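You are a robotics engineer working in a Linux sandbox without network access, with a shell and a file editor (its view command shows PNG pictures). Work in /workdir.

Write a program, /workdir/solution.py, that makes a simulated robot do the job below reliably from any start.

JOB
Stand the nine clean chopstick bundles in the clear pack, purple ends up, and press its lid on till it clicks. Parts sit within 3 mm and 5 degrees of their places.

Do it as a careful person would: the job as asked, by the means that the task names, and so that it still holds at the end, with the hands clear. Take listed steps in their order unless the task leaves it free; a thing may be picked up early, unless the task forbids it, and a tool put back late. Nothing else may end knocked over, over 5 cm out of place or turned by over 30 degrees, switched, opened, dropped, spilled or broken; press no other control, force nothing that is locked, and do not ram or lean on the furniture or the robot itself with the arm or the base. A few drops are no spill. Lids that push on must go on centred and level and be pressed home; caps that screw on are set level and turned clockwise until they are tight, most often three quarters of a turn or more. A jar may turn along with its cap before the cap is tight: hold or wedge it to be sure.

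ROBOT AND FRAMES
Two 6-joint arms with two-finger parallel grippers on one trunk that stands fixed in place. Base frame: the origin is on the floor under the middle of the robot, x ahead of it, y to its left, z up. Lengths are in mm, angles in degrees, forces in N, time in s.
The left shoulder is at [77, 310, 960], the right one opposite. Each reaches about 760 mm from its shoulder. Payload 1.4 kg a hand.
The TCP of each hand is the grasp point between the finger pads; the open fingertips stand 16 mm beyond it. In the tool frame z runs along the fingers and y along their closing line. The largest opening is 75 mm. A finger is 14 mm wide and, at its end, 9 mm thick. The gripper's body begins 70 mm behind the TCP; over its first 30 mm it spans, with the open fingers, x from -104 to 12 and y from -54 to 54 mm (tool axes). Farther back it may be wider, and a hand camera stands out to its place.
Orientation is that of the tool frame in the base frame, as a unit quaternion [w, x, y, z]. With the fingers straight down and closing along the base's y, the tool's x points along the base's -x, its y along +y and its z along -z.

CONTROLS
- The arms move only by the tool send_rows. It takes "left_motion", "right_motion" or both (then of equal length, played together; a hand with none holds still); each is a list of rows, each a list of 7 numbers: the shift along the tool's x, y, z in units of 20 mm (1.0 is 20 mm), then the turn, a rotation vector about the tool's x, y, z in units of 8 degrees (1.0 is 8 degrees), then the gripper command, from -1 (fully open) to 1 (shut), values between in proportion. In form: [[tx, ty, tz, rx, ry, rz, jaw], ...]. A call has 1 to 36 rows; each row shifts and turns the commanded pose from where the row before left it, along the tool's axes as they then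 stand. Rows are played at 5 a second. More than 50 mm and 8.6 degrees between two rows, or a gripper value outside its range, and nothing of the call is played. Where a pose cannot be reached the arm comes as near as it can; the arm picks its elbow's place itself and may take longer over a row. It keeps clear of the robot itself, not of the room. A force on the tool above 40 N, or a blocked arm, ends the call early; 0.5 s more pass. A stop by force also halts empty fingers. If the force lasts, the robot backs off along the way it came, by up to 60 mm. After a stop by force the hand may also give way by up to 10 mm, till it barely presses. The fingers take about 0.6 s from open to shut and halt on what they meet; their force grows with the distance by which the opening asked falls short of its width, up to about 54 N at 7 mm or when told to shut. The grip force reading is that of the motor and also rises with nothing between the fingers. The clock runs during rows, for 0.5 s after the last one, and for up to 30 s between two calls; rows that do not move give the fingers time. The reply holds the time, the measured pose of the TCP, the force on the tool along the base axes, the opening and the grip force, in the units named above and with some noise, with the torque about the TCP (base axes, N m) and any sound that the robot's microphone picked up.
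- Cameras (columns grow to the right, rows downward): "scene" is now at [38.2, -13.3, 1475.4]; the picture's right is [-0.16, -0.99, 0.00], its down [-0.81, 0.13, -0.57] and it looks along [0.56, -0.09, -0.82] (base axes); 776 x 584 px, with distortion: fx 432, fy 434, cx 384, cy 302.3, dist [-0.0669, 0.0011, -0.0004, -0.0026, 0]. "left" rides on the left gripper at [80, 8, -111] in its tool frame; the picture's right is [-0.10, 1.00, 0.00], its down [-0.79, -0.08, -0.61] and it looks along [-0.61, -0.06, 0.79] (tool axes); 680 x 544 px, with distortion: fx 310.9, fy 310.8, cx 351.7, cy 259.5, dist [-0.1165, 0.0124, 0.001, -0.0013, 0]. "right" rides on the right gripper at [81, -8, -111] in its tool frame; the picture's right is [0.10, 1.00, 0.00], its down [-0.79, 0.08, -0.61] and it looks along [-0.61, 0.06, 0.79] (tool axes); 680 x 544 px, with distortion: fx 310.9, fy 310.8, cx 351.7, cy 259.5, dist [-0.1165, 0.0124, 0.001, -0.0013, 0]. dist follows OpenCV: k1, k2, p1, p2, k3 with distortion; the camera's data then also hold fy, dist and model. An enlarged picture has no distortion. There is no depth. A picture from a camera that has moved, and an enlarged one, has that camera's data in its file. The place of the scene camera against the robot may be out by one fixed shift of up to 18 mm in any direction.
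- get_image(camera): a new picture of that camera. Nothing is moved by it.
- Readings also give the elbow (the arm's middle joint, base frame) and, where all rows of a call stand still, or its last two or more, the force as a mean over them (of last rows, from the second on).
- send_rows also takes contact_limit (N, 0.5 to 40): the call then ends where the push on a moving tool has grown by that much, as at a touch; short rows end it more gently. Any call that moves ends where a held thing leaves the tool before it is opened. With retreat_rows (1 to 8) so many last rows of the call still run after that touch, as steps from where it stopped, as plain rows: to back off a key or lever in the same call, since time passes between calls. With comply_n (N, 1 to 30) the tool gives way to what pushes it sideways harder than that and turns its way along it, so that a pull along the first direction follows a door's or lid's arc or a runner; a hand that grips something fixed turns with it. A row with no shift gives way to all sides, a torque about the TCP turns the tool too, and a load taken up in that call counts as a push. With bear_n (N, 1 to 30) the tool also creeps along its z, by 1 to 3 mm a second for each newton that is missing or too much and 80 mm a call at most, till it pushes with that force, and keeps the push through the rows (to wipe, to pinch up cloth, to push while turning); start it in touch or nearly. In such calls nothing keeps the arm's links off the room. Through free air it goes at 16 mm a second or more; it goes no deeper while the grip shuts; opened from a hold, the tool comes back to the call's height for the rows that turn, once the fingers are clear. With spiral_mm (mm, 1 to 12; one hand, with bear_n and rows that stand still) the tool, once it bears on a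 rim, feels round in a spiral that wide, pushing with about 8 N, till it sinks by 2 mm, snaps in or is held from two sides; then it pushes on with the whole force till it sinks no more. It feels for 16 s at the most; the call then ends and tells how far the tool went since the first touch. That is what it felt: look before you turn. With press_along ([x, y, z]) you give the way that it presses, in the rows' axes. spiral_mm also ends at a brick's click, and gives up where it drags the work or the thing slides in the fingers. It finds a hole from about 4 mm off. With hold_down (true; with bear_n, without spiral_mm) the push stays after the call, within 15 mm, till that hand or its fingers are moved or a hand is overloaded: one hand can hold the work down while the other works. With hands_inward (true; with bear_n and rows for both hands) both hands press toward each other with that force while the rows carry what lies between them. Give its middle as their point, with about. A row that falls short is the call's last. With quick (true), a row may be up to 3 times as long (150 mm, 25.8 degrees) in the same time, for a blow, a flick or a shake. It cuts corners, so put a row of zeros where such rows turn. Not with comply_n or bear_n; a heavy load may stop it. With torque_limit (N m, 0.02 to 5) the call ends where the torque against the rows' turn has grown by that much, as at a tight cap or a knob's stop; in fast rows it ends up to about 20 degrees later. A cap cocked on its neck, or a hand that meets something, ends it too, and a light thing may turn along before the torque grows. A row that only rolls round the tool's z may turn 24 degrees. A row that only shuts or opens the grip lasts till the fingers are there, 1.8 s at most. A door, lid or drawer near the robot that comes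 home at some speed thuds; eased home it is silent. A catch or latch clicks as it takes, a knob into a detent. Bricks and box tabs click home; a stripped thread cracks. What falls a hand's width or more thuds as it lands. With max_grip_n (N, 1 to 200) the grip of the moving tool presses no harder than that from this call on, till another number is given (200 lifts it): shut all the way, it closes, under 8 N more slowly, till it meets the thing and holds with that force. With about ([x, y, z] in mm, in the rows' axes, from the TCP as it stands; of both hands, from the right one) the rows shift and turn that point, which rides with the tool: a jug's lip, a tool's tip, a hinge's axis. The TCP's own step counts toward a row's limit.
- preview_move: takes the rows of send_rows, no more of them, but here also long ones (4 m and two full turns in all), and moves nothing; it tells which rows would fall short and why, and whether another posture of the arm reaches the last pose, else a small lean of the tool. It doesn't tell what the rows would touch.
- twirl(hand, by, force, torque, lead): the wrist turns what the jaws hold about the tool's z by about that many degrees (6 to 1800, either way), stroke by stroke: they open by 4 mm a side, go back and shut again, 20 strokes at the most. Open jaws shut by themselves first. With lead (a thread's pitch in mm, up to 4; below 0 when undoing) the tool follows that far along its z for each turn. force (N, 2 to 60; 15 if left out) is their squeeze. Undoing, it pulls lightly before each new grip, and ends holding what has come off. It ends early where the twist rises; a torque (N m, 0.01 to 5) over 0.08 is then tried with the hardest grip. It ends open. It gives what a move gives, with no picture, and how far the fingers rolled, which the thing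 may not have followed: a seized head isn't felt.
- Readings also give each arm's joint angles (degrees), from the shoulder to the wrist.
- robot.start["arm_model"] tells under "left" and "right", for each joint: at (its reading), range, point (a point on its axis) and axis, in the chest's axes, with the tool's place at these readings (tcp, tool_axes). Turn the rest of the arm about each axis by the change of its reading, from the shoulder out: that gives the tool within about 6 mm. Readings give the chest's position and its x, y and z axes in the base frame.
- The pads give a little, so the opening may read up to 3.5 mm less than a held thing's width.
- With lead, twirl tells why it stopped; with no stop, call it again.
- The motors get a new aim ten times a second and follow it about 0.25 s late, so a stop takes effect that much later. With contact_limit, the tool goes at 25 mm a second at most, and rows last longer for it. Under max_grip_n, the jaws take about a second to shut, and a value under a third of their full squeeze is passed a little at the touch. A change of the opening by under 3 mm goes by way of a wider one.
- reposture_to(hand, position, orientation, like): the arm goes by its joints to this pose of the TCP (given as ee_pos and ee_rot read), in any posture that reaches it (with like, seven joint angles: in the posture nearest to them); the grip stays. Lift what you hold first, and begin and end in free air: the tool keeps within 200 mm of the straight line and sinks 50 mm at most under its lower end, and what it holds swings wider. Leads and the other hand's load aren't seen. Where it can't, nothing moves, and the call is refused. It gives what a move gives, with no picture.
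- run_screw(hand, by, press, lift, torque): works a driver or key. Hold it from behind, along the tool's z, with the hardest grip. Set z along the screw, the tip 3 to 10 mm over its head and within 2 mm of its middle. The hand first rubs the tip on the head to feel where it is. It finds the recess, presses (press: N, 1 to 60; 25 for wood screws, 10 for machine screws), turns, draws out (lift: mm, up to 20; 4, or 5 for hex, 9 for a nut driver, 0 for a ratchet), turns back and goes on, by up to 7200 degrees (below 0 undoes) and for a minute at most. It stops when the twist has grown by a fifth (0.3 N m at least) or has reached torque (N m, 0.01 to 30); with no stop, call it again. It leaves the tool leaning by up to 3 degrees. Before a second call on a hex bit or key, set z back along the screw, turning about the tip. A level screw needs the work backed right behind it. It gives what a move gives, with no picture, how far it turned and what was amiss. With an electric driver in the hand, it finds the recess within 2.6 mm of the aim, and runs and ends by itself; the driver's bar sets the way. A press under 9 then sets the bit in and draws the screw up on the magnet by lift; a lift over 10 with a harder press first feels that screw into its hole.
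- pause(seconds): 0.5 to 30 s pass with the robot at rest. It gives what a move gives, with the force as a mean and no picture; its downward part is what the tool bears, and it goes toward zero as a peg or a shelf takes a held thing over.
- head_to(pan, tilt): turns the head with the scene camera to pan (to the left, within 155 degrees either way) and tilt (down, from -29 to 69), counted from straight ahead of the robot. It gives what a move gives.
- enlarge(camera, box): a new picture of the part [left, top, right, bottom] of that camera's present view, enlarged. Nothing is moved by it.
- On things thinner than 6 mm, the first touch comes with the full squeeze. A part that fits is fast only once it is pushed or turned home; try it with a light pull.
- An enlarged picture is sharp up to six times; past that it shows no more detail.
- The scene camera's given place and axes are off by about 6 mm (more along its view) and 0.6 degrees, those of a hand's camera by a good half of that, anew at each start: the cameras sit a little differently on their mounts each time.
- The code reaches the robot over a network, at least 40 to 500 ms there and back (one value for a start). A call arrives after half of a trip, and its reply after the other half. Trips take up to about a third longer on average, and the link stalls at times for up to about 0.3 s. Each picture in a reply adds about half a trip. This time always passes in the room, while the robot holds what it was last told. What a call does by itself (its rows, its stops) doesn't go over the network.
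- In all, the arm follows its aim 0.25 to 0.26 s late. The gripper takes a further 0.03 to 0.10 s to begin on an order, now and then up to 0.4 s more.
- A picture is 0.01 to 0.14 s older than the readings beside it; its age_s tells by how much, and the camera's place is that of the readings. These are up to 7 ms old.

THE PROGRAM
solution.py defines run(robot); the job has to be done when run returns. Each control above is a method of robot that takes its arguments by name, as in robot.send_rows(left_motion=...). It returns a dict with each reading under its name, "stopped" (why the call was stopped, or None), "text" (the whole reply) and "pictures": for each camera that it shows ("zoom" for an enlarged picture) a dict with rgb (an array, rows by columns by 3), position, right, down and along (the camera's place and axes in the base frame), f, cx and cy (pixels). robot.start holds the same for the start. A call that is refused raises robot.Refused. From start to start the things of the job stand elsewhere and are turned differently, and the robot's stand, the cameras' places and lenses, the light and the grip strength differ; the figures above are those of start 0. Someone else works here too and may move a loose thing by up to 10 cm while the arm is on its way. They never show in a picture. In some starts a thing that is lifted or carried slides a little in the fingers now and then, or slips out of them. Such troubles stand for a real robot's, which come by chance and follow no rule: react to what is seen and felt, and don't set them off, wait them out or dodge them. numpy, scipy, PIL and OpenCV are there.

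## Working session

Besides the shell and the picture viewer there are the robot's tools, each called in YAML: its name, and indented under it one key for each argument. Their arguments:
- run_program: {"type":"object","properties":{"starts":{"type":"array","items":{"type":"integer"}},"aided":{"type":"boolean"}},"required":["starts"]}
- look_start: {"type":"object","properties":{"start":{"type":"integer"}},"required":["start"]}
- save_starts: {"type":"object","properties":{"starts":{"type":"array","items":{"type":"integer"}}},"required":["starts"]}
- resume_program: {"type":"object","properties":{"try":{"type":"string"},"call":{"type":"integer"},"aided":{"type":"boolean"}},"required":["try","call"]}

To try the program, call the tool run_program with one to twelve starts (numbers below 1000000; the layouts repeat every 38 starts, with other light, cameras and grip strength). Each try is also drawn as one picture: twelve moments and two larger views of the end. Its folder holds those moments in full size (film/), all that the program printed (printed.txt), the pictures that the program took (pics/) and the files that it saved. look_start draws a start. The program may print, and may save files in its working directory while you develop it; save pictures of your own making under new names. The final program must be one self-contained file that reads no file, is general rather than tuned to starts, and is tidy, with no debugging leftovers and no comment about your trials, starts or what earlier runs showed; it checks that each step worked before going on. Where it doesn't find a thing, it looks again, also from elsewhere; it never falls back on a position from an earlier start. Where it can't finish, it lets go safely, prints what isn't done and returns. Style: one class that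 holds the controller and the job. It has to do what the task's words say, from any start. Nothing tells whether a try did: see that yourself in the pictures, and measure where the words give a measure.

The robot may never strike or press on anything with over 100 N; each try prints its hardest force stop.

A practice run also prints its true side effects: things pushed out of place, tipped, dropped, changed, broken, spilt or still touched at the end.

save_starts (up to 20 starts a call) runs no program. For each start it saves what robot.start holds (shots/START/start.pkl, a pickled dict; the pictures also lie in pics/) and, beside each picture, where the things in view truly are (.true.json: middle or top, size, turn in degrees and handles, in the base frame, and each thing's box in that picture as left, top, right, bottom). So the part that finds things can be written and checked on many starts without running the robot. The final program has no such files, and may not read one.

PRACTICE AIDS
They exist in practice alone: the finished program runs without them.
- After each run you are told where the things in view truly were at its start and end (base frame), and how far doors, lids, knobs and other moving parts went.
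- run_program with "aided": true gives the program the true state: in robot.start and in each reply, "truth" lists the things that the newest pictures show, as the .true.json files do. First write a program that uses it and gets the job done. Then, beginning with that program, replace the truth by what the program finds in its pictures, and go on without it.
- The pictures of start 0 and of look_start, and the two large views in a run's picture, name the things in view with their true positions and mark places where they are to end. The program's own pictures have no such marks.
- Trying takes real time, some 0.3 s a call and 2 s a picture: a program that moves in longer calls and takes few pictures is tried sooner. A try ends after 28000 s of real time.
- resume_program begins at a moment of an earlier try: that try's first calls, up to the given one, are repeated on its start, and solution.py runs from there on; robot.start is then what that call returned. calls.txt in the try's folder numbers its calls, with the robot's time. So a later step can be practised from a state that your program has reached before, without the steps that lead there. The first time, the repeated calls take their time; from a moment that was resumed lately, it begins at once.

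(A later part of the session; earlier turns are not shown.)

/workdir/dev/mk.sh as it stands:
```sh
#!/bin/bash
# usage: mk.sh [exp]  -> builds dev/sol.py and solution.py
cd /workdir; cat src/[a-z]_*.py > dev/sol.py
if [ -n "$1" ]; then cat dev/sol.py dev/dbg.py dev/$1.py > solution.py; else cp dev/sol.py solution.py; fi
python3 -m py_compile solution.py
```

```bash
cd /workdir; cat src/e_survey.py src/f_pick.py
```

```text
    # ------------------------------------------------------------------ finding the things

    def shade(self, views, name, layer, points):
        """A layer's values at those of a thing's points that show in the views."""
        points, others, values = carry(self.where(name), points), self.solids(without=[name]), []
        for view in views:
            eye = self.eye(view)
            values += list(sample(view[layer], project(view, eye, points[~hidden(points, eye[:3, 3], others)])))
        return np.array(values)[np.isfinite(values)]

    def new_name(self):
        return next(name for name in map('bundle {}'.format, itertools.count()) if name not in self.things)

    def find_pack(self):
        for pan, tilt in ((-5, 58), (8, 52), (-18, 63)):
            self.take(self.robot.head_to(pan=pan, tilt=tilt))
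            self.whole = self.picture('scene')
            for score, place, heading in self.scan(self.whole, pack_pattern, (-6, 0, 6), (450, 0), (500, 800))[:3]:
                self.note('pack', 'pack', pose([*place, TABLE], turn(Z * heading)), (30, 30, 0.3, 0.1, 0.1, 4))
                zoom = self.picture('scene', carry(self.where('pack'), [[-90, -110, 0], [90, 110, PACK_RIM]]))
                if self.measure([zoom], ['pack'], (8, 5, 3, 2, 2))['pack'].get('grid', 0) > 0.6:
                    return
                del self.things['pack']
        raise Trouble('the pack is not found')

    def find_bundles(self):
        """Finds the bundles that lie flat on the table, and tells the clean ones from the spoilt."""
        pack = self.where('pack')
        views = [self.picture('scene', carry(pack, [[-110, y - 190, 0], [290, y + 190, 0]])) for y in (-290, 0, 290)]
        matches = self.scan(self.whole, bundle_pattern, range(-90, 90, 3), pack[:2, 3] + [80, 0], (620, 1200))
        for score, place, heading in matches[:16]:
            name = self.new_name()
            self.note(name, 'bundle', lying(place, heading))
            ends = [np.mean([0, *self.shade([self.whole], name, 'purple', grid(10, (-7, 7), (85 * end, 115 * end)))])
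                    for end in (1, -1)]
            del self.things[name]
            if score > 0.15 and abs(ends[0] - ends[1]) > 0.1 and max(ends) > 0.15:
                self.note(name, 'bundle', lying(place, heading + 180 * (ends[1] > ends[0])), (8, 8, 0.3, 0.2, 0.2, 3))
        shares = self.measure(views, self.resting(), (8, 5, 3, 2, 2))
        for name in self.named('bundle'):
            face = self.shade(views, name, 'dark', grid(11, (-8, 8), (-112, 30)))
            stains = np.mean(face > np.percentile(face, 20) + 0.3) if len(face) else 1
            sides, band = shares[name].get('sides', 0), shares[name].get('band', 0.5)
            if sides < 0.25:
                del self.things[name]
            elif 4 * stains > sides + band / 2 - 0.5:
                self.things[name]['kind'] = 'spoilt'
        self.spare = len(self.named('spoilt'))

    def visit(self, side, target, headings, dips, distances):
        """Takes a hand to where its camera sees the target ahead of the fingers. Tells whether it could."""
        room = self.room(side)
        for distance, heading, dip in itertools.product(distances, np.multiply(headings, SIGN[side]), dips):
            eye = target - pointing(heading, dip)[:, 2] * distance
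            T = pose(eye, pointing(heading, dip + 14)) @ pose(-self.lens[side][:3, 3])
            bends = self.route(side, T) if joints(side, T)[1] > 6 and room(T) > 25 else None
            if bends is not None:
                self.travel(side, T, bends)
                return True
        return False

    def look_around(self):
        """Views of the table from the head and from several places of each hand, which also show how the arms err."""
        self.whole = self.picture('scene')
        views = [dict(self.whole, eye=self.eye(self.whole))]
        self.searching = True
        for side in SIGN:
            self.grip(side, 4)
            for (x, y, z), headings, dips in LOOKOUTS:
                target = carry(self.where('pack'), [x, y * SIGN[side], z] + self.random.normal(0, 4 * self.setbacks, 3))
                if self.visit(side, target, headings, dips, (380, 430, 480)):
                    view = self.picture(side)
                    self.measure([view], self.resting(), (8, 5, 3, 2), rough=True)
                    views.append(dict(view, eye=self.eye(view)))
            self.park(side)
        self.searching = False
        return views

    def clues(self, view):
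        """A view's purple and its bare table; neither is known where something black is in the way."""
        surface = carry(self.where('pack'), grid((-FRONT, 290), (-350, 350), 0)[::23])
        red, dark = (sample(view[layer], project(view, view['eye'], surface)) for layer in ('red', 'dark'))
        bare = red < np.nanmedian(red)
        red, dark = view['red'] - np.median(red[bare]), view['dark'] - np.median(dark[bare])
        black = ndimage.binary_opening(dark > 0.5, np.ones((15, 15))) & (view['purple'] < 0.25)
        found = {'purple': 2 * view['purple'], 'table': 1.5 - np.maximum(red / 0.05, -dark / 0.25)}
        return dict(view, **{layer: np.float32(np.where(black, np.nan, np.clip(found[layer], 0, 1))) for layer in found})

    def likeness(self, look, kind, pack, poses, stride=1):
        """How much each of these poses looks like a thing of this kind; -1 where none could rest."""
        frame, half = thing_solids(kind, pose())[0]
        middle = (poses @ frame)[:, :3, 3] - pack
        lowest = middle[:, 2] - np.abs(poses[:, 2, :3]) @ half
        support = np.where(norm(middle[:, :2], axis=1) > 130, 45, 270 if kind == 'lid' else 160)
        rests = (lowest > -14) & (lowest < support) & (middle[:, 0] > -FRONT - 10)
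        if kind == 'bundle':
            axis = carry(poses, np.linspace(Z * -110, Z * 110, 5)) - pack
            rests &= (np.abs(axis) > [42, 42, 120]).any(2).all(1) | (np.abs(poses[:, 2, 2]) > 0.99)
        values = np.full(len(poses), -1.0)
        values[rests] = sum(weight * look(layer, carry(poses[rests], points[::stride])).mean(1)
                            for layer, weight, points in MARKS[kind])
        return values

    def candidates(self, clues, kind, count):
        """The poses, found from the purple places in space, that look most like a thing of this kind."""
        pack, fine = self.where('pack')[:3, 3], partial(evidence, clues)
        corner, anchor = pack - [260, 480, 0], purple_part(kind, pose())[0][:3, 3]
        space = np.moveaxis(np.mgrid[0:580:6, 0:940:6, 0:430:6], 0, -1) + corner
        volumes = {layer: fine(layer, space) for layer in ('purple', 'table')}
        spots = space.reshape(-1, 3)[np.argsort(volumes['table'] - volumes['purple'], axis=None)[:6000:3]]

        def coarse(layer, points):
            return ndimage.map_coordinates(volumes[layer], np.moveaxis((points - corner) / 6, -1, 0), order=0)

        seeds = []
        for axes in attitudes(kind):
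            poses = pose(spots - axes @ anchor, axes)
            seeds += list(poses[self.likeness(coarse, kind, pack, poses, 5).argsort()[-12:]])
        seeds = np.array(seeds)[np.argsort(-self.likeness(coarse, kind, pack, np.array(seeds)))]
        for _ in range(count):
            T = seeds[0]
            for spread in (1, 1, 1, 0.7, 0.5, 0.3, 0.2):
                steps = self.random.normal(size=(100, 6)) * np.linspace(0, spread, 100)[:, None] * [4, 4, 4, 3, 3, 3]
                poses = T @ nudge(steps)
                T = poses[self.likeness(fine, kind, pack, poses).argmax()]
            yield T
            seeds = seeds[1:][norm(seeds[1:, :3, 3] - T[:3, 3], axis=1) > 30]

    def hunt(self, clues, kind, count):
        """Records up to so many more things of a kind, however they lie. Gives their names."""
        poses, names = np.array(list(self.candidates(clues, kind, 8 + 2 * count)) if count > 0 else []), []
        for _ in range(count):
            values = self.likeness(partial(evidence, clues), kind, self.where('pack')[:3, 3], poses)
            if values.max() > 0.42:
                names.append('lid' if kind == 'lid' else self.new_name())
                self.note_stray(names[-1], kind, poses[values.argmax()])
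                blank(clues, purple_part(kind, poses[values.argmax()]), 0)
                poses = np.delete(poses, values.argmax(), 0)
        return names

    def note_stray(self, name, kind, T):
        """Records a thing at about this pose, and flat on the table if it is nearly so."""
        if kind == 'bundle':
            across = unit(np.cross(T[:3, 2], Z + 0.02 * X))
            T = pose(T[:3, 3], np.c_[np.cross(across, T[:3, 2]), across, T[:3, 2]])
        frame, half = thing_solids(kind, T)[0]
        axis = np.abs(T[2, :3]).argmax()
        level = turn(np.degrees(np.cross(T[:3, axis] * np.sign(T[2, axis]), Z)))
        laying = pose([*frame[:2, 3], TABLE + half[axis]], level) @ pose(-frame[:3, 3])
        points = cloud([(frame, half)])
        if norm(carry(laying, points) - points, axis=1).max() < 9:
            self.note(name, kind, laying @ T, (4, 4, 0.5, 0.3, 0.3, 2))
        else:
            self.note(name, kind, T, (4, 4, 4, 2, 2, 2))
        self.things[name]['stray'] = True

    def stains(self, views, name):
        """The share of a bundle's white part that is yellow or brown."""
        points = np.vstack([rings(7, *range(-112, -70, 3)), rings(7, *range(-48, 30, 3))])
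        warmth = self.shade(views, name, 'warm', points)
        return np.mean(warmth > np.percentile(warmth, 30) + 0.15) if len(warmth) else 1

    def survey(self):
        """Looks the table over, keeps the things that are still in their places and searches for the others."""
        views = self.look_around()
        clues = [self.clues(view) for view in views]
        for name in self.named('pack', 'standing'):
            blank(clues, purple_part(self.things[name]['kind'], self.where(name)), np.nan)
        for name in self.named('lid', 'bundle', 'spoilt'):
            kind, T = 'lid' if name == 'lid' else 'bundle', self.where(name)
            if self.likeness(partial(evidence, clues), kind, self.where('pack')[:3, 3], T[None])[0] < 0.45:
                del self.things[name]
        for name in self.named('lid', 'bundle', 'spoilt'):
            blank(clues, purple_part(self.things[name]['kind'], self.where(name)), 0)
        found = self.hunt(clues, 'lid', 1 - len(self.named('lid')))
        strays = self.hunt(clues, 'bundle', 9 + self.spare - len(self.named('bundle', 'spoilt', 'standing')))
        if found + strays:
            self.measure(views, found + strays, (6, 4, 3, 2))
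        surplus = max(0, len(self.named('bundle', 'standing')) - 9)
        for name in sorted(strays or self.named('bundle'), key=lambda name: -self.stains(views, name))[:surplus]:
            self.things[name]['kind'] = 'spoilt'

    # ------------------------------------------------------------------ picking up and handing over

    def check_place(self, name, share):
        """Forgets a thing whose edges do not show where they should, unless searches keep finding it there."""
        if share < 0.35 and self.setbacks < 3:
            raise Trouble('the %s is not where it was' % self.things.pop(name)['kind'])

    def seize(self, side, width, away):
        """Shuts the fingers on something this wide, or else opens them again and backs off."""
        before = self.jaw[side]
        self.grip(side, 0)
        if abs(self.opening[side] - width) > 4.5 or self.opening[side] < EMPTY:
            self.grip(side, 37.5 * (1 - before))
            self.shift(side, away)
            raise Trouble('the %s hand missed' % side)

    def attach(self, name, side):
        """Records that a hand has shut on a thing; the pads have centred and squared it."""
        T = inv(self.hand(side)) @ self.where(name)
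        axis = np.abs(T[1, :2]).argmax()
        T = pose(axes=Rotation.align_vectors([Y], [T[:3, axis] * np.sign(T[1, axis])])[0].as_matrix()) @ T
        T[1, 3] = 0
        if name != 'lid' and self.things[name].pop('stray', False) and (self.opening[side] > 24.4) != axis:
            T = T @ pose(axes=turn(Z * 90))
        self.things[name].update(hand=side, pose=T, ready=False)
        self.restart(name, [2, 0.5, 2, 0.4, 2, 0.4])

    def rise(self, name):
        """How far a thing has to be lifted to come clear of the table, the pack and what stands in it."""
        points = carry(inv(self.where('pack')), cloud(thing_solids(self.things[name]['kind'], self.where(name))))
        over = points[(np.abs(points[:, :2]) < 48).all(1), 2]
        return max(50, (PACK_FLOOR + 2 * HALF_LENGTH if name == 'lid' else PACK_RIM) + 25 - over.min(initial=999))

    def bundle_grips(self, name):
        """The ways to take a resting bundle, easiest first, as (hand, its pose in the bundle's frame, way out)."""
        T, rise, choices = self.where(name), Z * self.rise(name), []
        for roll, way, along, tilt in itertools.product(
                (0, 90, 180, 270), (1, -1), range(-100, 101, 20), (0, 10, 20, 28, 36)):
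            face = pose(axes=turn(Z * roll))
            grip, out = face @ pose([8, 0, along], np.c_[way * Z, way * Y, -X] @ turn(Y * -tilt)), (T @ face)[:3, 0]
            if out[2] > -0.4 and (T @ grip)[2, 3] > TABLE + 55 * (1 - out[2]):
                for side, lean in itertools.product(SIGN, (0, 7, -7, 14, -14)):
                    leant = pose(axes=turn(Z * lean)) @ grip
                    margin = joints(side, pose([out * 0, out * 60, rise]) @ T @ leant)[1].min()
                    if margin > 4:
                        cost = 8 * self.passes(side, grip) + abs(along) / 10 + tilt / 5 + abs(lean) + 200 / margin
                        choices.append((cost + 4 * self.setbacks * self.random.random(), side, leant, out))
        return [choice[1:] for choice in sorted(choices, key=lambda choice: choice[0])]

    def choose_bundle(self):
        """The next bundle, and the easiest way to take it that has room; nothing should lie on it."""
        middle = carry(self.where('pack'), Y * 25 * SIGN[self.filler])
        names = sorted(self.named('bundle'), key=lambda name: abs(self.where(name)[1, 3] - middle[1]))
        loose, fingers, grips = self.named('bundle', 'spoilt'), cloud(hand_solids(pose(), 37.5)), {}
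        rooms = {side: self.room(side, [OTHER[side], *loose], 37.5) for side in SIGN}
        for (wanted, between), name in itertools.product(((14, 3), (7, 2), (2, 0), (2, -4)), names):
            T, others = self.where(name), [box(pose(), (0, 1), (0, 1), (0, 1))]
            others += [solid for other in loose if other != name for solid in thing_solids('bundle', self.where(other))]
            if clearance(carry(pose(Z * 20) @ T, grid(0, 0, (-115, 115))), others).min() < between:
                continue
            if name not in grips:
                grips[name] = self.bundle_grips(name)
            for side, grip, out in grips[name]:
                tools = pose(np.outer((0, 30, 60), out)) @ T @ grip
                if (clearance(carry(tools, fingers), others).min() > between
                        and all(rooms[side](tool) > wanted for tool in tools)):
                    return name, side, grip, out
        raise Trouble('no hand reaches a bundle' if names else 'no clean bundle is found')

    def pick(self):
        name, side, grip, out = self.choose_bundle()
        self.grip(side, 37.5)
        self.travel(side, pose(out * 60) @ self.where(name) @ grip)
        self.doubt(name, [2, 2, 0, 0, 0, 1])
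        shares = self.measure([self.picture(side)], self.resting(), (8, 5, 3, 2))[name]
        self.check_place(name, min(shares.get('sides', 1), shares.get('ends', 1), max(shares.values(), default=1)))
        goal, rise = self.where(name) @ grip, self.rise(name)
        self.straight(side, pose(out * 30) @ goal, 10)
        self.settle(side, pose(out * 26) @ goal)
        self.straight(side, goal, 8)
        self.settle(side, goal, 3, 1)
        self.seize(side, 25, out * 60)
        self.attach(name, side)
        self.shift(side, Z * (rise + 15), 20)

    def next_grips(self, tool, passes):
        """The other hand's grips that lead, in so many passes, to a grip on the purple end for standing the bundle."""
        if passes == 1:
            grips = [pose(Z * 104, np.c_[-Z, np.cross(way, -Z), way] @ turn(Y * self.tilt)) for way in (Y, -Y)]
        else:
            grips = [pose(Z * along, np.c_[end, np.cross(way, end), way])
                     for along in (0, -30, 25, -60, -90) for end in (Z, -Z) for way in (X, -X, Y, -Y)]
        for grip in grips:
            if (abs(grip[2, 3] - tool[2, 3]) > 55
                    and clearance(cloud(hand_solids(grip, 60)), hand_solids(tool, 26)).min() > 14
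                    and (passes == 1 or next(self.next_grips(grip, passes - 1), None) is not None)):
                yield grip

    def passes(self, side, tool):
        """How often a bundle in this grip has to change hands."""
        return 2 if side == self.filler else 1 if list(self.next_grips(tool, 1)) else 3

    def meeting(self, name, grips):
        """A pose low over the table, and one of the grips, at which one hand can take a thing from the other."""
        giver, pack = self.things[name]['hand'], self.where('pack')
        taker, here = OTHER[giver], self.where(name)
        others = self.solids(without=[name, *SIGN]) + [box(pose(), (0, 999), (-999, 999), (0, TABLE + 30))]
        beside = pack @ pose([0, 92 * SIGN[self.filler], 400], pointing(-82 * SIGN[self.filler], self.tilt))
        postures = {giver: joints(giver, self.hand(giver))[0], taker: joints(taker, beside)[0]}

        def worth(T, grip):
            tools = {giver: T @ inv(self.held(name)), taker: T @ grip}
            margins = [joints(side, tool @ pose(Z * back))[1] for side, tool in tools.items() for back in (0, -55)]
            left, right = (bones(side, tools[side]) for side in SIGN)
            margins += [(left[:, 8, 1] - right[:, 8, 1] - 170) / 3,
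                        (norm(left[:, :9, None] - right[:, None, :9], axis=3).min((1, 2)) - 120) / 3,
                        (clearance(np.hstack([left, right]), others).min(1) - 60) / 2,
                        (clearance(carry(T, np.linspace(Z * -120, Z * 120, 7)), others).min(1) - 35) / 2]
            way = norm(T[:, :3, 3] - here[:3, 3], axis=1) + norm(T[:, :3, 3] - beside[:3, 3] + Z * 105, axis=1)
            for side in {giver, self.filler}:
                way += norm(joints(side, tools[side])[0] - postures[side], axis=1) * 2
            return np.minimum(np.min(margins, 0), 15) - self.peril(T[:, :3, 3]) - way / 100

        results = []
        for grip in grips:
            places = pack[:3, 3] + self.random.uniform([-40, -240, 120], [120, 240, 450], (2000, 3))
            poses = pose(places, Rotation.random(2000, random_state=self.random).as_matrix())
            for spread in np.linspace(1.5, 0.2, 12):
                best = poses[worth(poses, grip).argsort()[-8:]]
                changes = nudge(self.random.normal(size=(160, 6)) * [18, 18, 18, 7, 7, 7] * spread)
                poses = np.vstack([best, np.repeat(best, 20, 0) @ changes])
            results.append((worth(best, grip)[-1], best[-1], grip))
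        return max(results, key=lambda result: result[0])[1:]

    def find_in_hand(self, name, views):
        """Measures how a held thing sits in the fingers."""
        self.doubt(name, [3, 0, 3, 0, 2.5, 0])
        return self.measure(views, [name], (6, 4, 3, 2), rough=True)[name]

    def hand_over(self, name):
        """Passes a bundle to the other hand."""
        giver = self.things[name]['hand']
        taker = OTHER[giver]
        tool = inv(self.held(name))
        grips = list(itertools.islice(self.next_grips(tool, self.passes(giver, tool)), 8))
        if not grips:
            raise Trouble('the other hand finds no grip')
        T, grip = self.meeting(name, grips)
        self.travel(giver, T @ tool)
        zoom = self.picture('scene', carry(self.where(name), grid((-30, 30), (-30, 30), (60, 140))))
        self.jaw[taker] = -0.6
        self.travel(taker, self.where(name) @ grip @ pose(Z * -55))
        self.find_in_hand(name, [self.picture(taker), zoom])
        goal = self.where(name) @ grip
        self.straight(taker, goal, 12)
        self.settle(taker, goal, 3)
        self.seize(taker, 25, goal[:3, 2] * -55)
        self.grip(giver, 55)
        self.attach(name, taker)
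        self.things[name]['ready'] = grip[2, 3] > 100
        self.straight(giver, self.hand(giver) @ pose(Z * -55))
        self.park(giver)

    def set_down(self, name, poses, worth=lambda T: 0, fit=lambda T: True):
        """Puts a held thing on the table at the best of these poses that is free and within reach."""
        side, here = self.things[name]['hand'], self.where(name)
        grip, room = inv(self.held(name)), self.room(side, [OTHER[side]])
        margins = np.min([joints(side, pose(Z * up) @ poses @ grip)[1] for up in (0, 50)], 0)
        choices = [(min(margin, 20) + worth(T) - norm((T - here)[:2, 3]) / 25, T)
                   for T, margin in zip(poses, margins) if margin > 5]
        for value, T in sorted(choices, key=lambda choice: -choice[0]):
            if all(room(pose(Z * up) @ T @ grip) > 10 + up / 4 for up in (2, 50)) and fit(T):
                bends = self.route(side, pose(Z * 45) @ T @ grip, 60)
                if bends is not None:
                    break
        else:
            raise Trouble('there is no room to put the %s down' % self.things[name]['kind'])
        self.travel(side, pose(Z * 45) @ T @ grip, bends)
        self.straight(side, pose(Z * 12) @ T @ grip, 8)
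        self.straight(side, pose(Z * -3) @ T @ grip, 4)
        self.grip(side, self.opening[side] + 18)
        self.note_stray(name, self.things[name]['kind'], T)
        self.shift(side, Z * 70)

    def table_poses(self, name):
        """Poses in which a thing could rest on the table."""
        places = [carry(self.where('pack'), [x, y, 0]) for x in range(0, 220, 35) for y in range(-270, 271, 30)]
        if name == 'lid':
            return np.array([pose(place, turn(Z * heading)) for place in places for heading in range(0, 360, 15)])
        return np.array([lying(place, heading) @ pose(axes=turn(Z * roll))
                         for place in places for heading in range(0, 360, 30) for roll in (0, 90, 180, 270)])
```

```bash
cd /workdir; cat src/g_fill.py src/h_lid.py src/i_work.py
```

```text
    # ------------------------------------------------------------------ filling the pack

    def choose_filler(self):
        """Chooses the hand that best reaches over the pack from its side, and how far its fingers dip."""
        def margin(choice):
            side, tilt = choice
            places = itertools.product((-PITCH, PITCH), (-PITCH * SIGN[side], 95 * SIGN[side]), (265, 390))
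            return min(joints(side, self.where('pack') @ pose(place, pointing(-90 * SIGN[side], tilt)))[1]
                       for place in places) + tilt

        self.filler, self.tilt = max(itertools.product(SIGN, (2, 5, 8)), key=margin)

    def upright(self, name, place, swing=0):
        """The tool's pose when its bundle stands with its foot at a place in the pack's frame."""
        side = SIGN[self.filler]
        facing = turn(Z * (180 * (self.held(name)[2, 1] * side > 0) + swing * side))
        return self.where('pack') @ pose(place + Z * HALF_LENGTH, facing) @ inv(self.held(name))

    def foot(self, name):
        """Where a bundle's white end is, in the pack's frame."""
        return carry(inv(self.where('pack')) @ self.where(name), Z * -HALF_LENGTH)

    def steer(self, name, place, sink):
        """Moves a held bundle's foot toward a place over the pack, and down."""
        self.shift(self.filler, self.where('pack')[:3, :3] @ [*0.8 * (place - self.foot(name)[:2]), -sink], 3)

    def next_cell(self):
        """The rows are filled from the back, each from the side away from the filling hand."""
        row, column = divmod(len(self.named('standing')), 3)
        return PITCH * np.array([1 - row, (column - 1) * SIGN[self.filler]])

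    def expect_in_cell(self):
        name = 'cell %d' % len(self.named('standing'))
        self.note(name, 'bundle', self.where('pack') @ pose([*self.next_cell(), PACK_FLOOR + HALF_LENGTH]))
        return name

    def count_cell(self):
        """Counts the next cell as filled if it shows a purple end at the height of a standing bundle."""
        name = self.expect_in_cell()
        T = self.where(name)
        view = self.picture('scene', carry(T, [[-30, -30, 20], [30, 30, 140]]))
        faces = [project(view, self.eye(view), carry(T, grid(-12, (-8, 8), span))) for span in ((88, 110), (56, 70))]
        band, body = (np.nanmean(sample(view['purple'], pixels)) for pixels in faces)
        if band > 0.2 and band > 2 * body:
            self.things[name]['kind'] = 'standing'
        else:
            del self.things[name]
        return name in self.things

    def stand(self, name):
        """Stands the bundle that the filling hand holds in the next cell."""
        side, cell = self.filler, self.next_cell()
        free = np.array([-1, SIGN[side]])
        beside = np.array([cell[0] - 6, 92 * SIGN[side], PACK_RIM + 26])
        self.travel(side, self.upright(name, beside, 8))
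        for offset in [(0, 0), (0, 0), (0, 3), (3, 0), (0, -3), (-3, 0), (3, 4), (-3, -4), (-3, 4), (3, -4)]:
            zoom = self.picture('scene', carry(self.where(name), [Z * -150, Z * 140]))
            shares = self.find_in_hand(name, [self.picture(side), zoom])
            if max(shares.get('body', 0), shares.get('cuff', 0)) < 0.4:
                raise Trouble('the bundle is not seen in the hand')
            place = cell + free * offset
            self.straight(side, self.upright(name, [*cell + 5 * free, PACK_RIM + 26]), 12)
            for _ in range(12):
                height = self.foot(name)[2]
                if height < DIVIDER_TOP + 8:
                    break
                self.steer(name, place - 2.5 * np.sign(cell) * (height > PACK_RIM - 2), 5)
            self.steer(name, place, 26)
            if self.foot(name)[2] < DIVIDER_TOP - 7:
                break
            self.shift(side, Z * (PACK_RIM + 55 - self.foot(name)[2]))
            self.straight(side, self.upright(name, beside, 8), 12)
        else:
            raise Trouble('the bundle does not go into its cell')
        self.straight(side, self.upright(name, [*cell, 62]), 8)
        self.steer(name, cell, self.foot(name)[2] - 46)
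        self.grip(side, 45)
        del self.things[name]
        self.straight(side, pose(Z * 40) @ self.hand(side) @ pose(Z * -30))
        self.expect_in_cell()
        self.park(side)
        if not self.count_cell():
            raise Trouble('the bundle does not stand in its cell')
        self.setbacks = 0

    def fill(self):
        """Takes the next step with the next bundle."""
        held = self.held_by(*SIGN)
        if not held:
            self.pick()
        elif self.held_by(self.filler) and self.things[held[0]]['ready']:
            self.stand(held[0])
        else:
            self.hand_over(held[0])

    # ------------------------------------------------------------------ closing the pack

    def over_pack(self, height, aside=0):
        """The lid's pose at a height over the pack, its tab across the rows and its x away from the filling hand."""
        side = SIGN[self.filler]
        return self.where('pack') @ pose([0, aside * side, height], turn(Z * (aside / 7 - 90) * side))

    def closing_dips(self):
        """How far the fingers that hold the tab may dip, if they are to put the lid on."""
        return [dip for dip in (2, 8, 15, 25, 35) if all(
            joints(self.filler, self.over_pack(*place) @ tab_grip(0, dip))[1] > 6
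            for place in ((LID_SEAT - 15, 0), (280, 0), (280, 125)))]

    def lid_grips(self):
        """The ways to take the lid, best first, as (hand, its pose in the lid's frame, way out, opening, closes)."""
        T, rise, dips, choices = self.where('lid'), Z * self.rise('lid'), self.closing_dips(), []
        for side, heading, dip, twist in itertools.product(
                SIGN, (0, 90, 180, 270), (2, 8, 15, 25, 35, 50, 65, 80), (0, 10, -10, 20, -20, 30, -30)):
            by_ends, grip = heading % 180 > 0, tab_grip(heading + twist, dip)
            closing = (T @ grip)[:3, 1]
            out = unit(np.cross(np.cross(closing, Z + 0.3 * T[:3, 2]), closing))
            margin = joints(side, pose([out * 0, out * 50, rise]) @ T @ grip)[1].min()
            if margin > 4 and not (by_ends and abs(twist) > 10):
                closes = side == self.filler and not by_ends and dip in dips
                cost = 60 * (not closes) + 20 * by_ends + abs(twist) + 150 / margin + abs(dip - 12) / 5
                cost += 4 * self.setbacks * self.random.random()
                choices.append((cost, side, grip, out, 75 if by_ends else 36 + abs(twist), closes))
        return [choice[1:] for choice in sorted(choices, key=lambda choice: choice[0])]

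    def lid_grip(self):
        """The best of those ways that has room."""
        T, choices = self.where('lid'), self.lid_grips()
        rooms = {(side, opening): self.room(side, ['lid', OTHER[side]], opening)
                 for side, opening in {(choice[0], choice[3]) for choice in choices}}
        for wanted, (side, grip, out, opening, closes) in itertools.product((18, 8, 3), choices):
            if all(rooms[side, opening](pose(out * back) @ T @ grip) > wanted for back in (0, 50)):
                return side, grip, out, opening, closes
        raise Trouble('no hand reaches the lid')

    def look_at_lid(self):
        """Measures the resting lid from the side with a hand's camera."""
        target = carry(self.where('lid'), Z * 85)
        for side in (self.filler, OTHER[self.filler]):
            if self.visit(side, target, (-60, -50, -70, -35), (30, 40, 50), (330, 380, 280)):
                self.doubt('lid', [3, 3, 0, 0, 0, 2])
                shares = self.measure([self.picture(side)], ['lid'], rough=True)['lid']
                return self.check_place('lid', np.mean(list(shares.values()) or 1))

    def pick_lid(self):
        self.look_at_lid()
        side, grip, out, opening, closes = self.lid_grip()
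        self.park(OTHER[side])
        self.grip(side, opening)
        self.travel(side, pose(out * 50) @ self.where('lid') @ grip)
        self.doubt('lid', [1.5, 1.5, 0, 0, 0, 1])
        self.check_place('lid', max(self.measure([self.picture(side)], ['lid'])['lid'].values(), default=1))
        goal, rise = self.where('lid') @ grip, self.rise('lid')
        for back, step in ((32, 6), (12, 4), (0, 3)):
            self.straight(side, pose(out * back) @ goal, step)
        self.settle(side, goal, 3, 1)
        self.seize(side, 2 * TAB[0] if opening == 75 else 2 * TAB[1], out * 50)
        self.attach('lid', side)
        self.things['lid']['ready'] = closes
        self.shift(side, Z * (rise + 15))

    def move_lid(self):
        """Stands the lid where the filling hand can take it for closing."""
        dips, side = self.closing_dips(), self.filler
        room = self.room(side, ['lid', *SIGN], 60)
        twists = np.tile([0, 15, -15, 28, -28], 2 * len(dips[:2]))
        grips = np.array([tab_grip(heading + twist, dip) for heading in (0, 180) for dip in dips[:2]
                          for twist in twists[:5]])

        def worth(T):
            return 2 * np.max(np.minimum(20, joints(side, T @ grips)[1] - 6) - abs(twists) / 5)

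        def fit(T):
            return any(room(tool) > 18 for tool in (T @ grips)[joints(side, T @ grips)[1] > 6])

        self.set_down('lid', self.table_poses('lid'), worth, fit)
        self.park(OTHER[side])

    def lid_over_pack(self):
        """Where the middle of the lid's rim is, in the pack's frame."""
        return (inv(self.where('pack')) @ self.where('lid'))[:3, 3]

    def lid_view(self):
        corners = list(itertools.product((-62, 62), (-62, 62), (-12, 175)))
        return self.picture('scene', carry(self.where('lid'), corners))

    def lid_tool(self, height, aside=0):
        """The filling hand's pose when its lid is at a place over the pack."""
        flip = turn(Z * 180 * (self.held('lid')[2, 0] < 0))
        return self.over_pack(height, aside) @ pose(axes=flip) @ inv(self.held('lid'))

    def sink_lid(self, height, offset):
        """Lowers the lid's rim, upright and over a place, to a height or onto what stops it. Gives where it got."""
        side, lowest = self.filler, np.inf
        while True:
            rim = self.lid_over_pack()[2]
            if rim < lowest - 3:
                lowest, idle, free = rim, 0, self.command[side]
            if rim < height:
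                return rim
            if idle >= 20:
                self.glide(side, free, 10)
                return rim
            sink = 20 if PACK_RIM + 45 < rim < 240 and not idle else 5
            lid, aimed = self.where('lid'), pose([*offset, 0]) @ self.lid_tool(rim) @ self.held('lid')
            goal = pose(Z * -sink) @ lid @ nudge(gap(lid, aimed) * ([0.8] * 3 + [0.4] * 3))
            self.straight(side, goal @ inv(self.held('lid')), 3)
            idle += sink

    def learn_rim(self, height):
        """Corrects the state by the height at which the held lid's rim is felt to be."""
        self.doubt(self.filler + ' play', [2.5] * 3 + [0] * 3)
        T, slopes = self.linearise(lambda: self.where('lid'), ['lid', self.filler, self.filler + ' play'])
        row = np.r_[Z, np.cross(T[:3, 3], Z)] @ slopes
        gain = self.cover @ row / (row @ self.cover @ row + 0.5)
        self.state += gain * height
        self.cover -= np.outer(gain, row @ self.cover)

    def put_lid_on(self):
        """Slides the held lid over the bundles and onto the pack's neck, and lets go of it."""
        side = self.filler
        for offset in [(0, 0), (0, 0), (0, 0), (-2, 0), (2, 0), (0, -2), (0, 2), (-3, -3), (3, 3), (3, -3), (-3, 3)]:
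            rim = self.lid_over_pack()
            if norm(rim[:2]) > 25 or rim[2] > 220:
                self.travel(side, self.lid_tool(285, 125))
                if self.find_in_hand('lid', [self.picture(side), self.lid_view()]).get('near rim', 0) < 0.5:
                    raise Trouble('the lid is not seen in the hand')
                self.straight(side, self.lid_tool(285), 12)
            if self.sink_lid(PACK_RIM + 18, offset) > PACK_RIM + 18:
                self.shift(side, Z * (305 - self.lid_over_pack()[2]), 6)
                continue
            self.doubt('lid', [1.5, 0.5, 1.5, 0.5, 1.5, 0.5])
            self.measure([self.lid_view()], ['lid'])
            rim = self.sink_lid(LID_SEAT + 2, offset)
            if rim < PACK_RIM - 10:
                break
            self.learn_rim(PACK_RIM - rim)
            self.shift(side, Z * 40, 6)
        else:
            raise Trouble('the lid does not go onto the pack')
        self.grip(side, 34)
        self.note('lid', 'lid', self.over_pack(LID_SEAT + 2), (0.7, 0.7, 3, 1, 1, 1))
        self.straight(side, pose(Z * 50) @ self.hand(side) @ pose(Z * -20))
        self.park(side)

    def press_lid(self):
        """Presses the lid home with the fingertips on both sides of its tab, step by step harder till it clicks."""
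        top, choices = self.over_pack(LID_SEAT + LID_HEIGHT), []
        for side, heading, dip in itertools.product(SIGN, range(-180, 180, 20), range(50, 91, 5)):
            T = top @ pose(axes=pointing(heading, dip)) @ pose(Z * -16)
            margin, twist = joints(side, pose([Z * -40, Z * 50]) @ T)[1].min(), abs((heading + 90) % 180 - 90)
            if margin > 3 and twist <= 20:
                choices.append((min(margin, 12) + dip / 2 - twist / 2 + 3 * self.setbacks * self.random.random(), side, T))
        if not choices:
            raise Trouble('no hand reaches over the lid')
        value, side, T = max(choices, key=lambda choice: choice[0])
        self.grip(side, 34)
        self.travel(side, pose(Z * 50) @ T)
        self.settle(side, pose(Z * 45) @ T, 2)
        self.straight(side, pose(Z * 8) @ T, 6)
        self.settle(side, pose(Z * 6) @ T, 2, 2)
        way, idle = [self.command[side]], np.array(self.reply[side + '_wrist_force'])
        for _ in range(30):
            push = self.reply[side + '_wrist_force'] - idle
            self.debug.append(('press', gap(T, self.hand(side)), push, str(self.clicked)))
            if self.reply['stopped'] or push[2] > (22 if self.clicked else 32):
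                break
            error = (T - self.hand(side))[:2, 3]
            self.shift(side, [*0.5 * error + 0.3 * push[:2] * (push[2] > 5), -5], 3, may_stop=True)
            way.append(self.command[side])
        self.glide(side, way[0], 8)
        self.shift(side, Z * 55)
        self.park(side)
        shares = self.measure([self.lid_view()], ['lid'])['lid']
        self.debug.append(('seat', gap(self.over_pack(LID_SEAT), self.where('lid'))))
        self.closed = self.clicked and shares.get('near rim', 0) > 0.5 and self.lid_over_pack()[2] < LID_SEAT + 5
        if not self.closed:
            raise Trouble('the lid is not home')

    def close(self):
        """Takes the next step with the lid."""
        if 'lid' not in self.things:
            raise Trouble('the lid is not found')
        rim = self.lid_over_pack()
        if self.things['lid']['hand']:
            self.put_lid_on() if self.things['lid']['ready'] else self.move_lid()
        elif norm(rim[:2]) < 12 and rim[2] < PACK_RIM - 8:
            self.press_lid()
        else:
            self.clicked = False
            self.pick_lid()

    # ------------------------------------------------------------------ the whole job

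    def prepare(self):
        """Clears the scene camera's view, finds the things and learns how far off the arms read."""
        for side in SIGN:
            self.play(side, sweep(side, [joints(side, T)[0] for T in (self.command[side], self.parking(side))]))
        self.find_pack()
        self.find_bundles()
        self.choose_filler()
        self.survey()

    def clear_hands(self, keep_load):
        """Takes the hands away from what they were at, and puts down what they hold unless they are to keep it."""
        self.searching = False
        for side in sorted(SIGN, key=lambda side: len(self.held_by(side))):
            for name in self.held_by(side):
                if self.room(side)(self.hand(side)) < 15:
                    self.shift(side, Z * self.rise(name), may_stop=True)
                if not keep_load:
                    self.set_down(name, self.table_poses(name))
            if not self.held_by(side):
                self.grip(side, max(self.opening[side], 38))
                if self.room(side)(self.hand(side)) < 25:
                    self.straight(side, pose(Z * 30) @ self.hand(side) @ pose(Z * -35), 15, may_stop=True)
                self.park(side)

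    def recover(self):
        """After a setback: clears the hands and, if they are empty, looks afresh."""
        self.clear_hands(keep_load=self.setbacks % 3)
        if not self.held_by(*SIGN):
            if len(self.named('standing')) < 9:
                self.count_cell()
            self.survey()

    def work(self):
        """Does the job step by step, and recovers from setbacks as long as it makes headway."""
        troubled = False
        while not self.closed and self.setbacks < 10:
            try:
                if 'pack' not in self.things:
                    self.prepare()
                elif troubled:
                    self.recover()
                troubled = False
                self.fill() if len(self.named('standing')) < 9 else self.close()
            except (Trouble, self.robot.Refused) as trouble:
                print('Setback: %s.' % trouble)
                self.debug.append(('TROUBLE', str(trouble)))
                self.setbacks, troubled = self.setbacks + 1, True
```

```bash
cd /workdir; for f in dbg exp_h exp_m exp_n kinsim kinlid fake calls mont; do echo "#### $f"; cat dev/$f.py; done; ls runs
```

```text
#### dbg


import pickle, time
np.set_printoptions(precision=1, suppress=True, linewidth=200)
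class Tap:
    """records every call"""
    def __init__(s, robot): s.robot=robot; s.start=robot.start; s.Refused=robot.Refused; s.n=0; s.log=[]; s.truth=robot.start.get('truth')
    def __getattr__(s, name):
        def call(**k):
            r=getattr(s.robot,name)(**k); s.n+=1; s.log.append((name,k,r))
            if r.get('truth'): s.truth=r['truth']
            return r
        return call
    def save(s):
        for name,k,r in s.log:
            for p in (r.get('pictures') or {}).values(): p['jpg']=cv2.imencode('.jpg',np.asarray(p.pop('rgb')),[1,96])[1]
        pickle.dump((s.start,s.log),open('log.pkl','wb'))
class Dbg(Packer):
    debug=[]; notes=[]; shots=0
    def say(self,*a): self.notes.append(' '.join([str(self.robot.n)]+[str(x) for x in a]))
    def flush(self): open('notes.txt','w').write('\n'.join(self.notes)+'\n')
    def picture(self,camera,around=None):
        v=super().picture(camera,around); v['rgb']=np.asarray(list(self.robot.log[-1][2]['pictures'].values())[0]['rgb']); v['n']=self.robot.n; return v
    def measure(self,views,names,*a,**k):
        before={n:self.where(n) for n in names}
        r=super().measure(views,names,*a,**k)
        f=lambda d:' '.join('%s%d'%(k[:2],min(9,v*10)) for k,v in sorted(d.items()))
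        if len(names)==1: self.say('measure',[v['camera'] for v in views],names[0],f(r[names[0]]),'moved',gap(before[names[0]],self.where(names[0])))
        else: self.say('measure',[v['camera'] for v in views],'|'.join(n[-2:].strip()+':'+''.join('%d'%min(9,v*10) for k,v in sorted(r[n].items())) for n in names))
        for v in views: cv2.imwrite('o_%03d.jpg'%v['n'],self.overlay(v,names))
        return r
    def overlay(self,view,names,file=None,k=2):
        im=cv2.resize(view['rgb'][...,::-1].copy(),None,fx=k,fy=k,interpolation=cv2.INTER_CUBIC)
        for s in self.sightings([view],names):
            for p in project(view,s['eye'],s['points']):
                cv2.circle(im,tuple(np.int32((p*k+(k-1)/2)*16).tolist()),36,(0,0,255) if s['is_line'] else (0,170,0),-1,cv2.LINE_AA,4)
        if file: cv2.imwrite(file,im)
        return im
#### exp_h

class Notes(list):
    def append(s,d): s.P.say('  ',' '.join(str(np.round(x,2) if not isinstance(x,str) else x) for x in d))
def run(robot):
    t=Tap(robot); P=Dbg(t); P.debug=Notes(); P.debug.P=P
    try:
        P.work(); print('closed',P.closed,len(P.named('standing')))
    except Trouble as e: print('TROUBLE',e)
    finally: P.flush(); t.save()
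#### exp_m

import copy
class Notes(list):
    def append(s,d): s.P.say('  ',' '.join(str(np.round(x,2) if not isinstance(x,str) else x) for x in d))
class Dropped(Exception): pass
class Dropper(Dbg):
    left=None
    def play(s,paths,**k):
        for side,path in paths.items():
            for name in s.held_by(side):
                if s.left is None or s.jaw[side]<0.9: continue
                c=np.array([(T@s.held(name))[:3,3] for T in [s.command[side]]+list(path)]); d=np.cumsum(norm(np.diff(c,axis=0),axis=1))
                if d[-1]>s.left:
                    i=int(np.searchsorted(d,s.left)); rows=[]
                    for j,T in enumerate(path[:i+3]):
                        rows.append([*map(float,gap(s.command[side],T)/([20]*3+[8]*3)),1. if j<i else -0.3]); s.command[side]=T
                    for f in range(0,len(rows),36): s.take(s.robot.send_rows(**{side+'_motion':rows[f:f+36]}))
                    s.jaw[side]=-0.3; s.left=None; s.say('DROP',name,c[i]-s.where('pack')[:3,3],(path[i]@s.held(name))[:3,2]); del s.things[name]
                    s.command[side]=s.read[side]; s.grip(side,50); s.shift(side,Z*50); raise Dropped
                s.left-=d[-1]
        super().play(paths,**k)
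    def keep(s,v): 
        return dict({k:v[k] for k in ('camera','pose','focal','centre','dist','n')},jpg=cv2.imencode('.jpg',v['rgb'],[1,97])[1],truth=s.robot.truth,eye=s.eye(v),
                    P=copy.deepcopy({k:getattr(s,k) for k in ('state','cover','slot','things','read','opening','lens','filler','tilt')}))
    def look(s):
        for side in SIGN: s.park(side)
        s.whole=s.picture('scene'); out=[s.keep(s.whole)]; truth=s.robot.truth; pack=s.where('pack')
        for y in (-290,0,290): out.append(s.keep(s.picture('scene',carry(pack,[[-170,y-190,0],[290,y+190,0]]))))
        for side in SIGN:
            target=carry(pack,[30,150*SIGN[side],30])
            for headings,dips in (((-15,-30),(65,55,45)),((-70,-55),(50,40))):
                for T in itertools.islice(s.vantages(side,target,np.multiply(headings,SIGN[side]),dips,(340,300)),1):
                    s.travel(side,T); out.append(s.keep(s.picture(side)))
            s.park(side)
        return out,truth
def run(robot):
    t=Tap(robot); P=Dropper(t); P.debug=Notes(); P.debug.P=P; data=[]; rng=np.random.default_rng(int(abs(robot.start['left_ee_pos'][0])*10))
    try:
        P.prepare(); first=rng.choice([0,0,1,3,5])
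        while len(P.named('standing'))<first: P.fill()
        for k in range(5):
            P.left=rng.uniform(80,850) if k<4 else rng.uniform(60,500)
            try:
                while True: P.fill() if k<4 else P.close()
            except Dropped: pass
            except Trouble as e:
                print('T',k,e)
                for side in SIGN:
                    for name in P.held_by(side): del P.things[name]
                    P.grip(side,50); P.shift(side,Z*40)
            out,truth=P.look(); data.append(out)
            B=[x for x in truth if x['name']=='chopstick bundle']; high=[x for x in B if x['centre'][2]>756 and x.get('tilt',0)>10]
            for name in P.named('bundle'):
                c=P.where(name)[:3,3]
                if min(norm(c-x['centre']) for x in B)>7 or any(norm((c-x['centre'])[:2])<130 for x in high): P.things[name]['kind']='spoilt'
    except Trouble as e: print('TROUBLE',e)
    finally: P.flush(); pickle.dump(data,open('drops.pkl','wb')); t.save()
#### exp_n

def run(robot):
    t=Tap(robot); t.start=pickle.load(open('/workdir/runs/023_start77/log.pkl','rb'))[0]; P=Dbg(t); P.take(robot.start); P.command=dict(P.read); side='right'; P.jaw[side]=0.
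    def go(q): P.play({side:sweep(side,[joints(side,P.command[side])[0],np.array(q,float)])})
    try:
        P.picture(side)
        for s in (0.5,1,3): P.take(t.pause(seconds=s)); P.picture(side)
        for q in ([30,50,52,65,-8,22],[30,40,65,62,-8,22],[30,30,78,59,-8,22],[30,20,90,57,-8,22],[30,40,65,62,-8,22],[30,58,47,62,-8,22],[30,58,47,42,-8,22],[30,58,47,75,-8,22]):
            go(q); P.picture(side); P.take(t.pause(seconds=2)); P.picture(side)
    except Trouble as e: print('TROUBLE',e)
    finally: P.flush(); t.save()
#### kinsim
from fake import *
from sol import *
def layout(n):
    T=truth(n); B=[t for t in T if t['name']=='chopstick bundle']; L=[t for t in T if t['name']=='clear lid'][0]
    py=round((B[4]['centre'][1]-340)/50)*50
    px={0:435,2:435,3:485,4:435,6:385,7:485,9:485,10:435,11:435,13:485,15:435,16:335,17:485,18:435,21:485,22:435,24:435,26:485,29:485,30:435,32:485,33:485}.get(n) or [t for t in T if t['name']=='clear pack'][0]['centre'][0]
    return (px,py),[(b['centre'][:2],b['yaw']+90+180*near) for b,near in zip(B,[1,1,0,1,0,0,1,0,1])],(L['centre'][:2],L['yaw'])
class Kin:
    class Refused(Exception): pass
    def __init__(s,n):
        s.start=shot(n); s.T={k:pose(s.start[k+'_ee_pos'],Rotation.from_quat(np.roll(s.start[k+'_ee_rot'],-1)).as_matrix()) for k in SIGN}; s.w={k:75 for k in SIGN}; s.rows=0; s.calls=0; s.low=99; s.thing=25
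    def reply(s):
        r={'stopped':None,'text':''}
        for k in SIGN: r[k+'_ee_pos']=s.T[k][:3,3]; r[k+'_ee_rot']=np.roll(Rotation.from_matrix(s.T[k][:3,:3]).as_quat(),1); r[k+'_gripper_width']=s.w[k]; r[k+'_wrist_force']=[0,0,0]
        return r
    def head_to(s,**k): return s.reply()
    def send_rows(s,**a):
        s.calls+=1
        for k in SIGN:
            for row in a.get(k+'_motion',[]):
                v=np.array(row[:6])*([20]*3+[8]*3); assert norm(v[:3])<50 and norm(v[3:])<8.6,v
                s.T[k]=s.T[k]@nudge(v); s.w[k]=(1-row[6])*37.5 or s.thing; s.rows+=1; s.low=min(s.low,joints(k,s.T[k])[1])
        return s.reply()
class KP(Packer):
    debug=[]
    def picture(s,*a,**k): s.looks+=1; return {}
    looks=0
    def measure(s,views,names,*a,**k): return {n:dict({'near rim':1.},sides=1.,ends=1.,band=1.,tab=1.,cuff=1.,body=1.,foot=1.) for n in names}
    def count_cell(s): s.things[s.expect_in_cell()]['kind']='standing'; return True
    def eye(s,v): return None
    way=0; risk=0; trace=[]
    def play(s,side,path,**k):
        if True:
            for name in s.held_by(side):
                c=np.array([(T@s.held(name))[:3,3] for T in [s.command[side]]+list(path)]); d=norm(np.diff(c,axis=0),axis=1)
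                s.way+=d.sum(); s.risk+=d@s.peril(c[1:]); s.trace.append(c-s.where('pack')[:3,3])
        super().play(side,path,**k)
    def hand(s,side,read=None): return s.read[side] if read is None else read
    def load(s,n):
        p,B,L=layout(n); s.note('pack','pack',pose([*p,TABLE]))
        for i,(c,h) in enumerate(B): s.note('bundle %d'%i,'bundle',lying(c,h))
        s.note('spoilt','spoilt',lying(np.add(p,[48,-174]),0)); s.note('lid','lid',pose([*L[0],TABLE],turn(Z*L[1])))
        for side in SIGN: s.play(side, sweep(side, [joints(side, T)[0] for T in (s.command[side], s.parking(side))]))
def one(n):
        R=Kin(n); P=KP(R); P.load(n); P.choose_filler(); s=SIGN[P.filler]; t=time.time(); P.debug.clear(); P.trace.clear(); hands=''
        try:
            hands+='looks %d'%len(P.look_around())
            while len(P.named('standing'))<9:
                k=len(P.named('standing')); was=any(map(P.held_by,SIGN)); P.fill(); h=[x for sd in SIGN for x in P.held_by(sd)]
                if h: hands+='+' if was else ' '+P.things[h[0]]['hand'][0]+'%d'%inv(P.held(h[0]))[2,3]
        except Trouble as e: print('TROUBLE',e)
        print(n,layout(n)[0],P.filler,P.tilt,hands,'low',round(R.low),'rows',R.rows,R.calls,'%.0fs'%(time.time()-t),'way %.1f risk %.1f'%(P.way/1e3,P.risk/1e3),[d[1] for d in P.debug if isinstance(d,tuple) and d[0]=='meet'],flush=True)
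        pickle.dump((P.trace,P.debug),open(f'/tmp/trace{n}.pkl','wb'))
if __name__=='__main__':
    import sys
    from multiprocessing import Pool
    Pool(2).map(one,list(map(int,sys.argv[1:])),1)
#### kinlid
from kinsim import *
def one(n):
    R=Kin(n); P=KP(R); P.load(n); P.choose_filler(); s=SIGN[P.filler]; t=time.time(); o=[n,layout(n)[0],P.filler[0],P.closing_dips(),'yaw',layout(n)[2][1]]
    for b in P.named('bundle'): del P.things[b]
    for i,c in enumerate(itertools.product((31,0,-31),repeat=2)): P.note('cell %d'%i,'standing',P.where('pack')@pose([*c,132]))
    P.look_at_lid=lambda:0; g0=P.lid_grip
    def lg(T):
        r=g0(T); o.append('%s tw%d dip%d op%d'%(r[0][0],r[1],np.degrees(np.arcsin(-r[2][2,2])),r[3])); R.thing=56 if r[3]==75 else 4; return r
    P.lid_grip=lg
    try:
        for k in range(3):
            P.pick_lid()
            if P.things['lid']['ready']: break
            P.move_lid(); o.append((P.where('lid')[:2,3]-P.where('pack')[:2,3]).round())
    except Trouble as e: o+=['TROUBLE',e]
    print(*o,'%.0fs'%(time.time()-t),flush=True)
if __name__=='__main__':
    import sys
    from multiprocessing import Pool
    Pool(2).map(one,list(map(int,sys.argv[1:])) or range(38),1)
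#### fake
import pickle,json,numpy as np,cv2,time
np.set_printoptions(precision=2,suppress=True,linewidth=200)
class Fake:
    def __init__(s,start): s.start=start; s.queue=[]
    def get_image(s,camera,**k): return s.queue.pop(0) if s.queue else s.start
    enlarge=get_image
def shot(n): return pickle.load(open(f'/workdir/shots/{n}/start.pkl','rb'))
def truth(n): return json.load(open(f'/workdir/shots/{n}/pics/000_scene.true.json'))['things']
class Replay:
    """feeds the logged replies of a run, in order"""
    class Refused(Exception): pass
    def __init__(s,run):
        import glob
        s.start,s.log=pickle.load(open(glob.glob(f'/workdir/runs/{run}*/log.pkl')[0] if not run.endswith('/') else f'/workdir/runs/{run}log.pkl','rb')); s.i=0
        for name,k,r in s.log:
            for p in (r.get('pictures') or {}).values():
                if 'jpg' in p: p['rgb']=cv2.imdecode(p['jpg'],1)
    def __getattr__(s,name):
        def call(**k):
            while s.log[s.i][0]!=name: s.i+=1
            s.i+=1; return s.log[s.i-1][2]
        return call
#### calls
from fake import *
from sol import *
import sys
st,log=pickle.load(open(f'../runs/{sys.argv[1]}/log.pkl','rb'))
a,b=int(sys.argv[2]),int(sys.argv[3]) if len(sys.argv)>3 else None
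for i,(n,k,r) in list(enumerate(log,1))[a:b]:
    if n in('get_image','enlarge'): print(i,n,k); continue
    sides=[s for s in SIGN if s+'_motion' in k] or list(SIGN); o=[]
    for s in sides:
        T=pose(r[s+'_ee_pos'],Rotation.from_quat(np.roll(r[s+'_ee_rot'],-1)).as_matrix())
        o+=[s[0],len(k.get(s+'_motion',[])),np.round(T[:3,3],1).tolist(),'q',joints(s,T)[0].round().astype(int).tolist(),'w',r[s+'_gripper_width'],'F',r[s+'_wrist_force']]
    x={a:b for a,b in k.items() if 'motion' not in a}
    ex=[l for l in r['text'].split('\n') if not l.startswith(('left_','right_','chest','head','time','left joints','right joints'))]
    print(i,'%.0fs'%r['time'],*o,x or '',*ex)
#### mont
import sys,cv2,numpy as np
def mont(files,out,cols=2,w=776):
    ims=[]
    for f in files:
        im=cv2.imread(f) if isinstance(f,str) else f
        h=int(w*0.76); s=min(w/im.shape[1],h/im.shape[0])
        im=cv2.resize(im,None,fx=s,fy=s,interpolation=cv2.INTER_AREA if s<1 else cv2.INTER_CUBIC)
        c=np.zeros((h,w,3),np.uint8); c[:im.shape[0],:im.shape[1]]=im[:h,:w]
        if isinstance(f,str): cv2.putText(c,'/'.join(f.split('/')[-3::2])[-30:],(4,16),0,0.5,(0,255,255),1)
        ims.append(c)
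    while len(ims)%cols: ims.append(np.zeros_like(ims[0]))
    cv2.imwrite(out,np.vstack([np.hstack(ims[i:i+cols]) for i in range(0,len(ims),cols)]))
if __name__=='__main__':
    mont(sys.argv[3:],'/workdir/pics/m.png',int(sys.argv[1]),int(sys.argv[2]))
003_start0
004_start0
005_start0
005_start10
005_start14
005_start2
006_start0
006_start2
007_start1
007_start21
007_start26
007_start27
007_start33
007_start37
007_start4
007_start9
008_start26
009_start0
010_start0
011_start0
012_start27
013_start0
013_start21
013_start23
013_start27
013_start29
013_start30
013_start33
013_start34
013_start7
013_start9
014_start0
015_start0
015_start4
016_start0
017_start4
018_start4
019_start4
020_start4
021_start39
021_start43
021_start46
021_start49
021_start53
021_start57
021_start62
021_start66
022_start39
023_start107
023_start77
023_start79
023_start80
023_start84
023_start88
023_start89
023_start99
024_start77
025_start77
```

```bash
cd /workdir; dev/mk.sh exp_h
```

```text
(no output)
```

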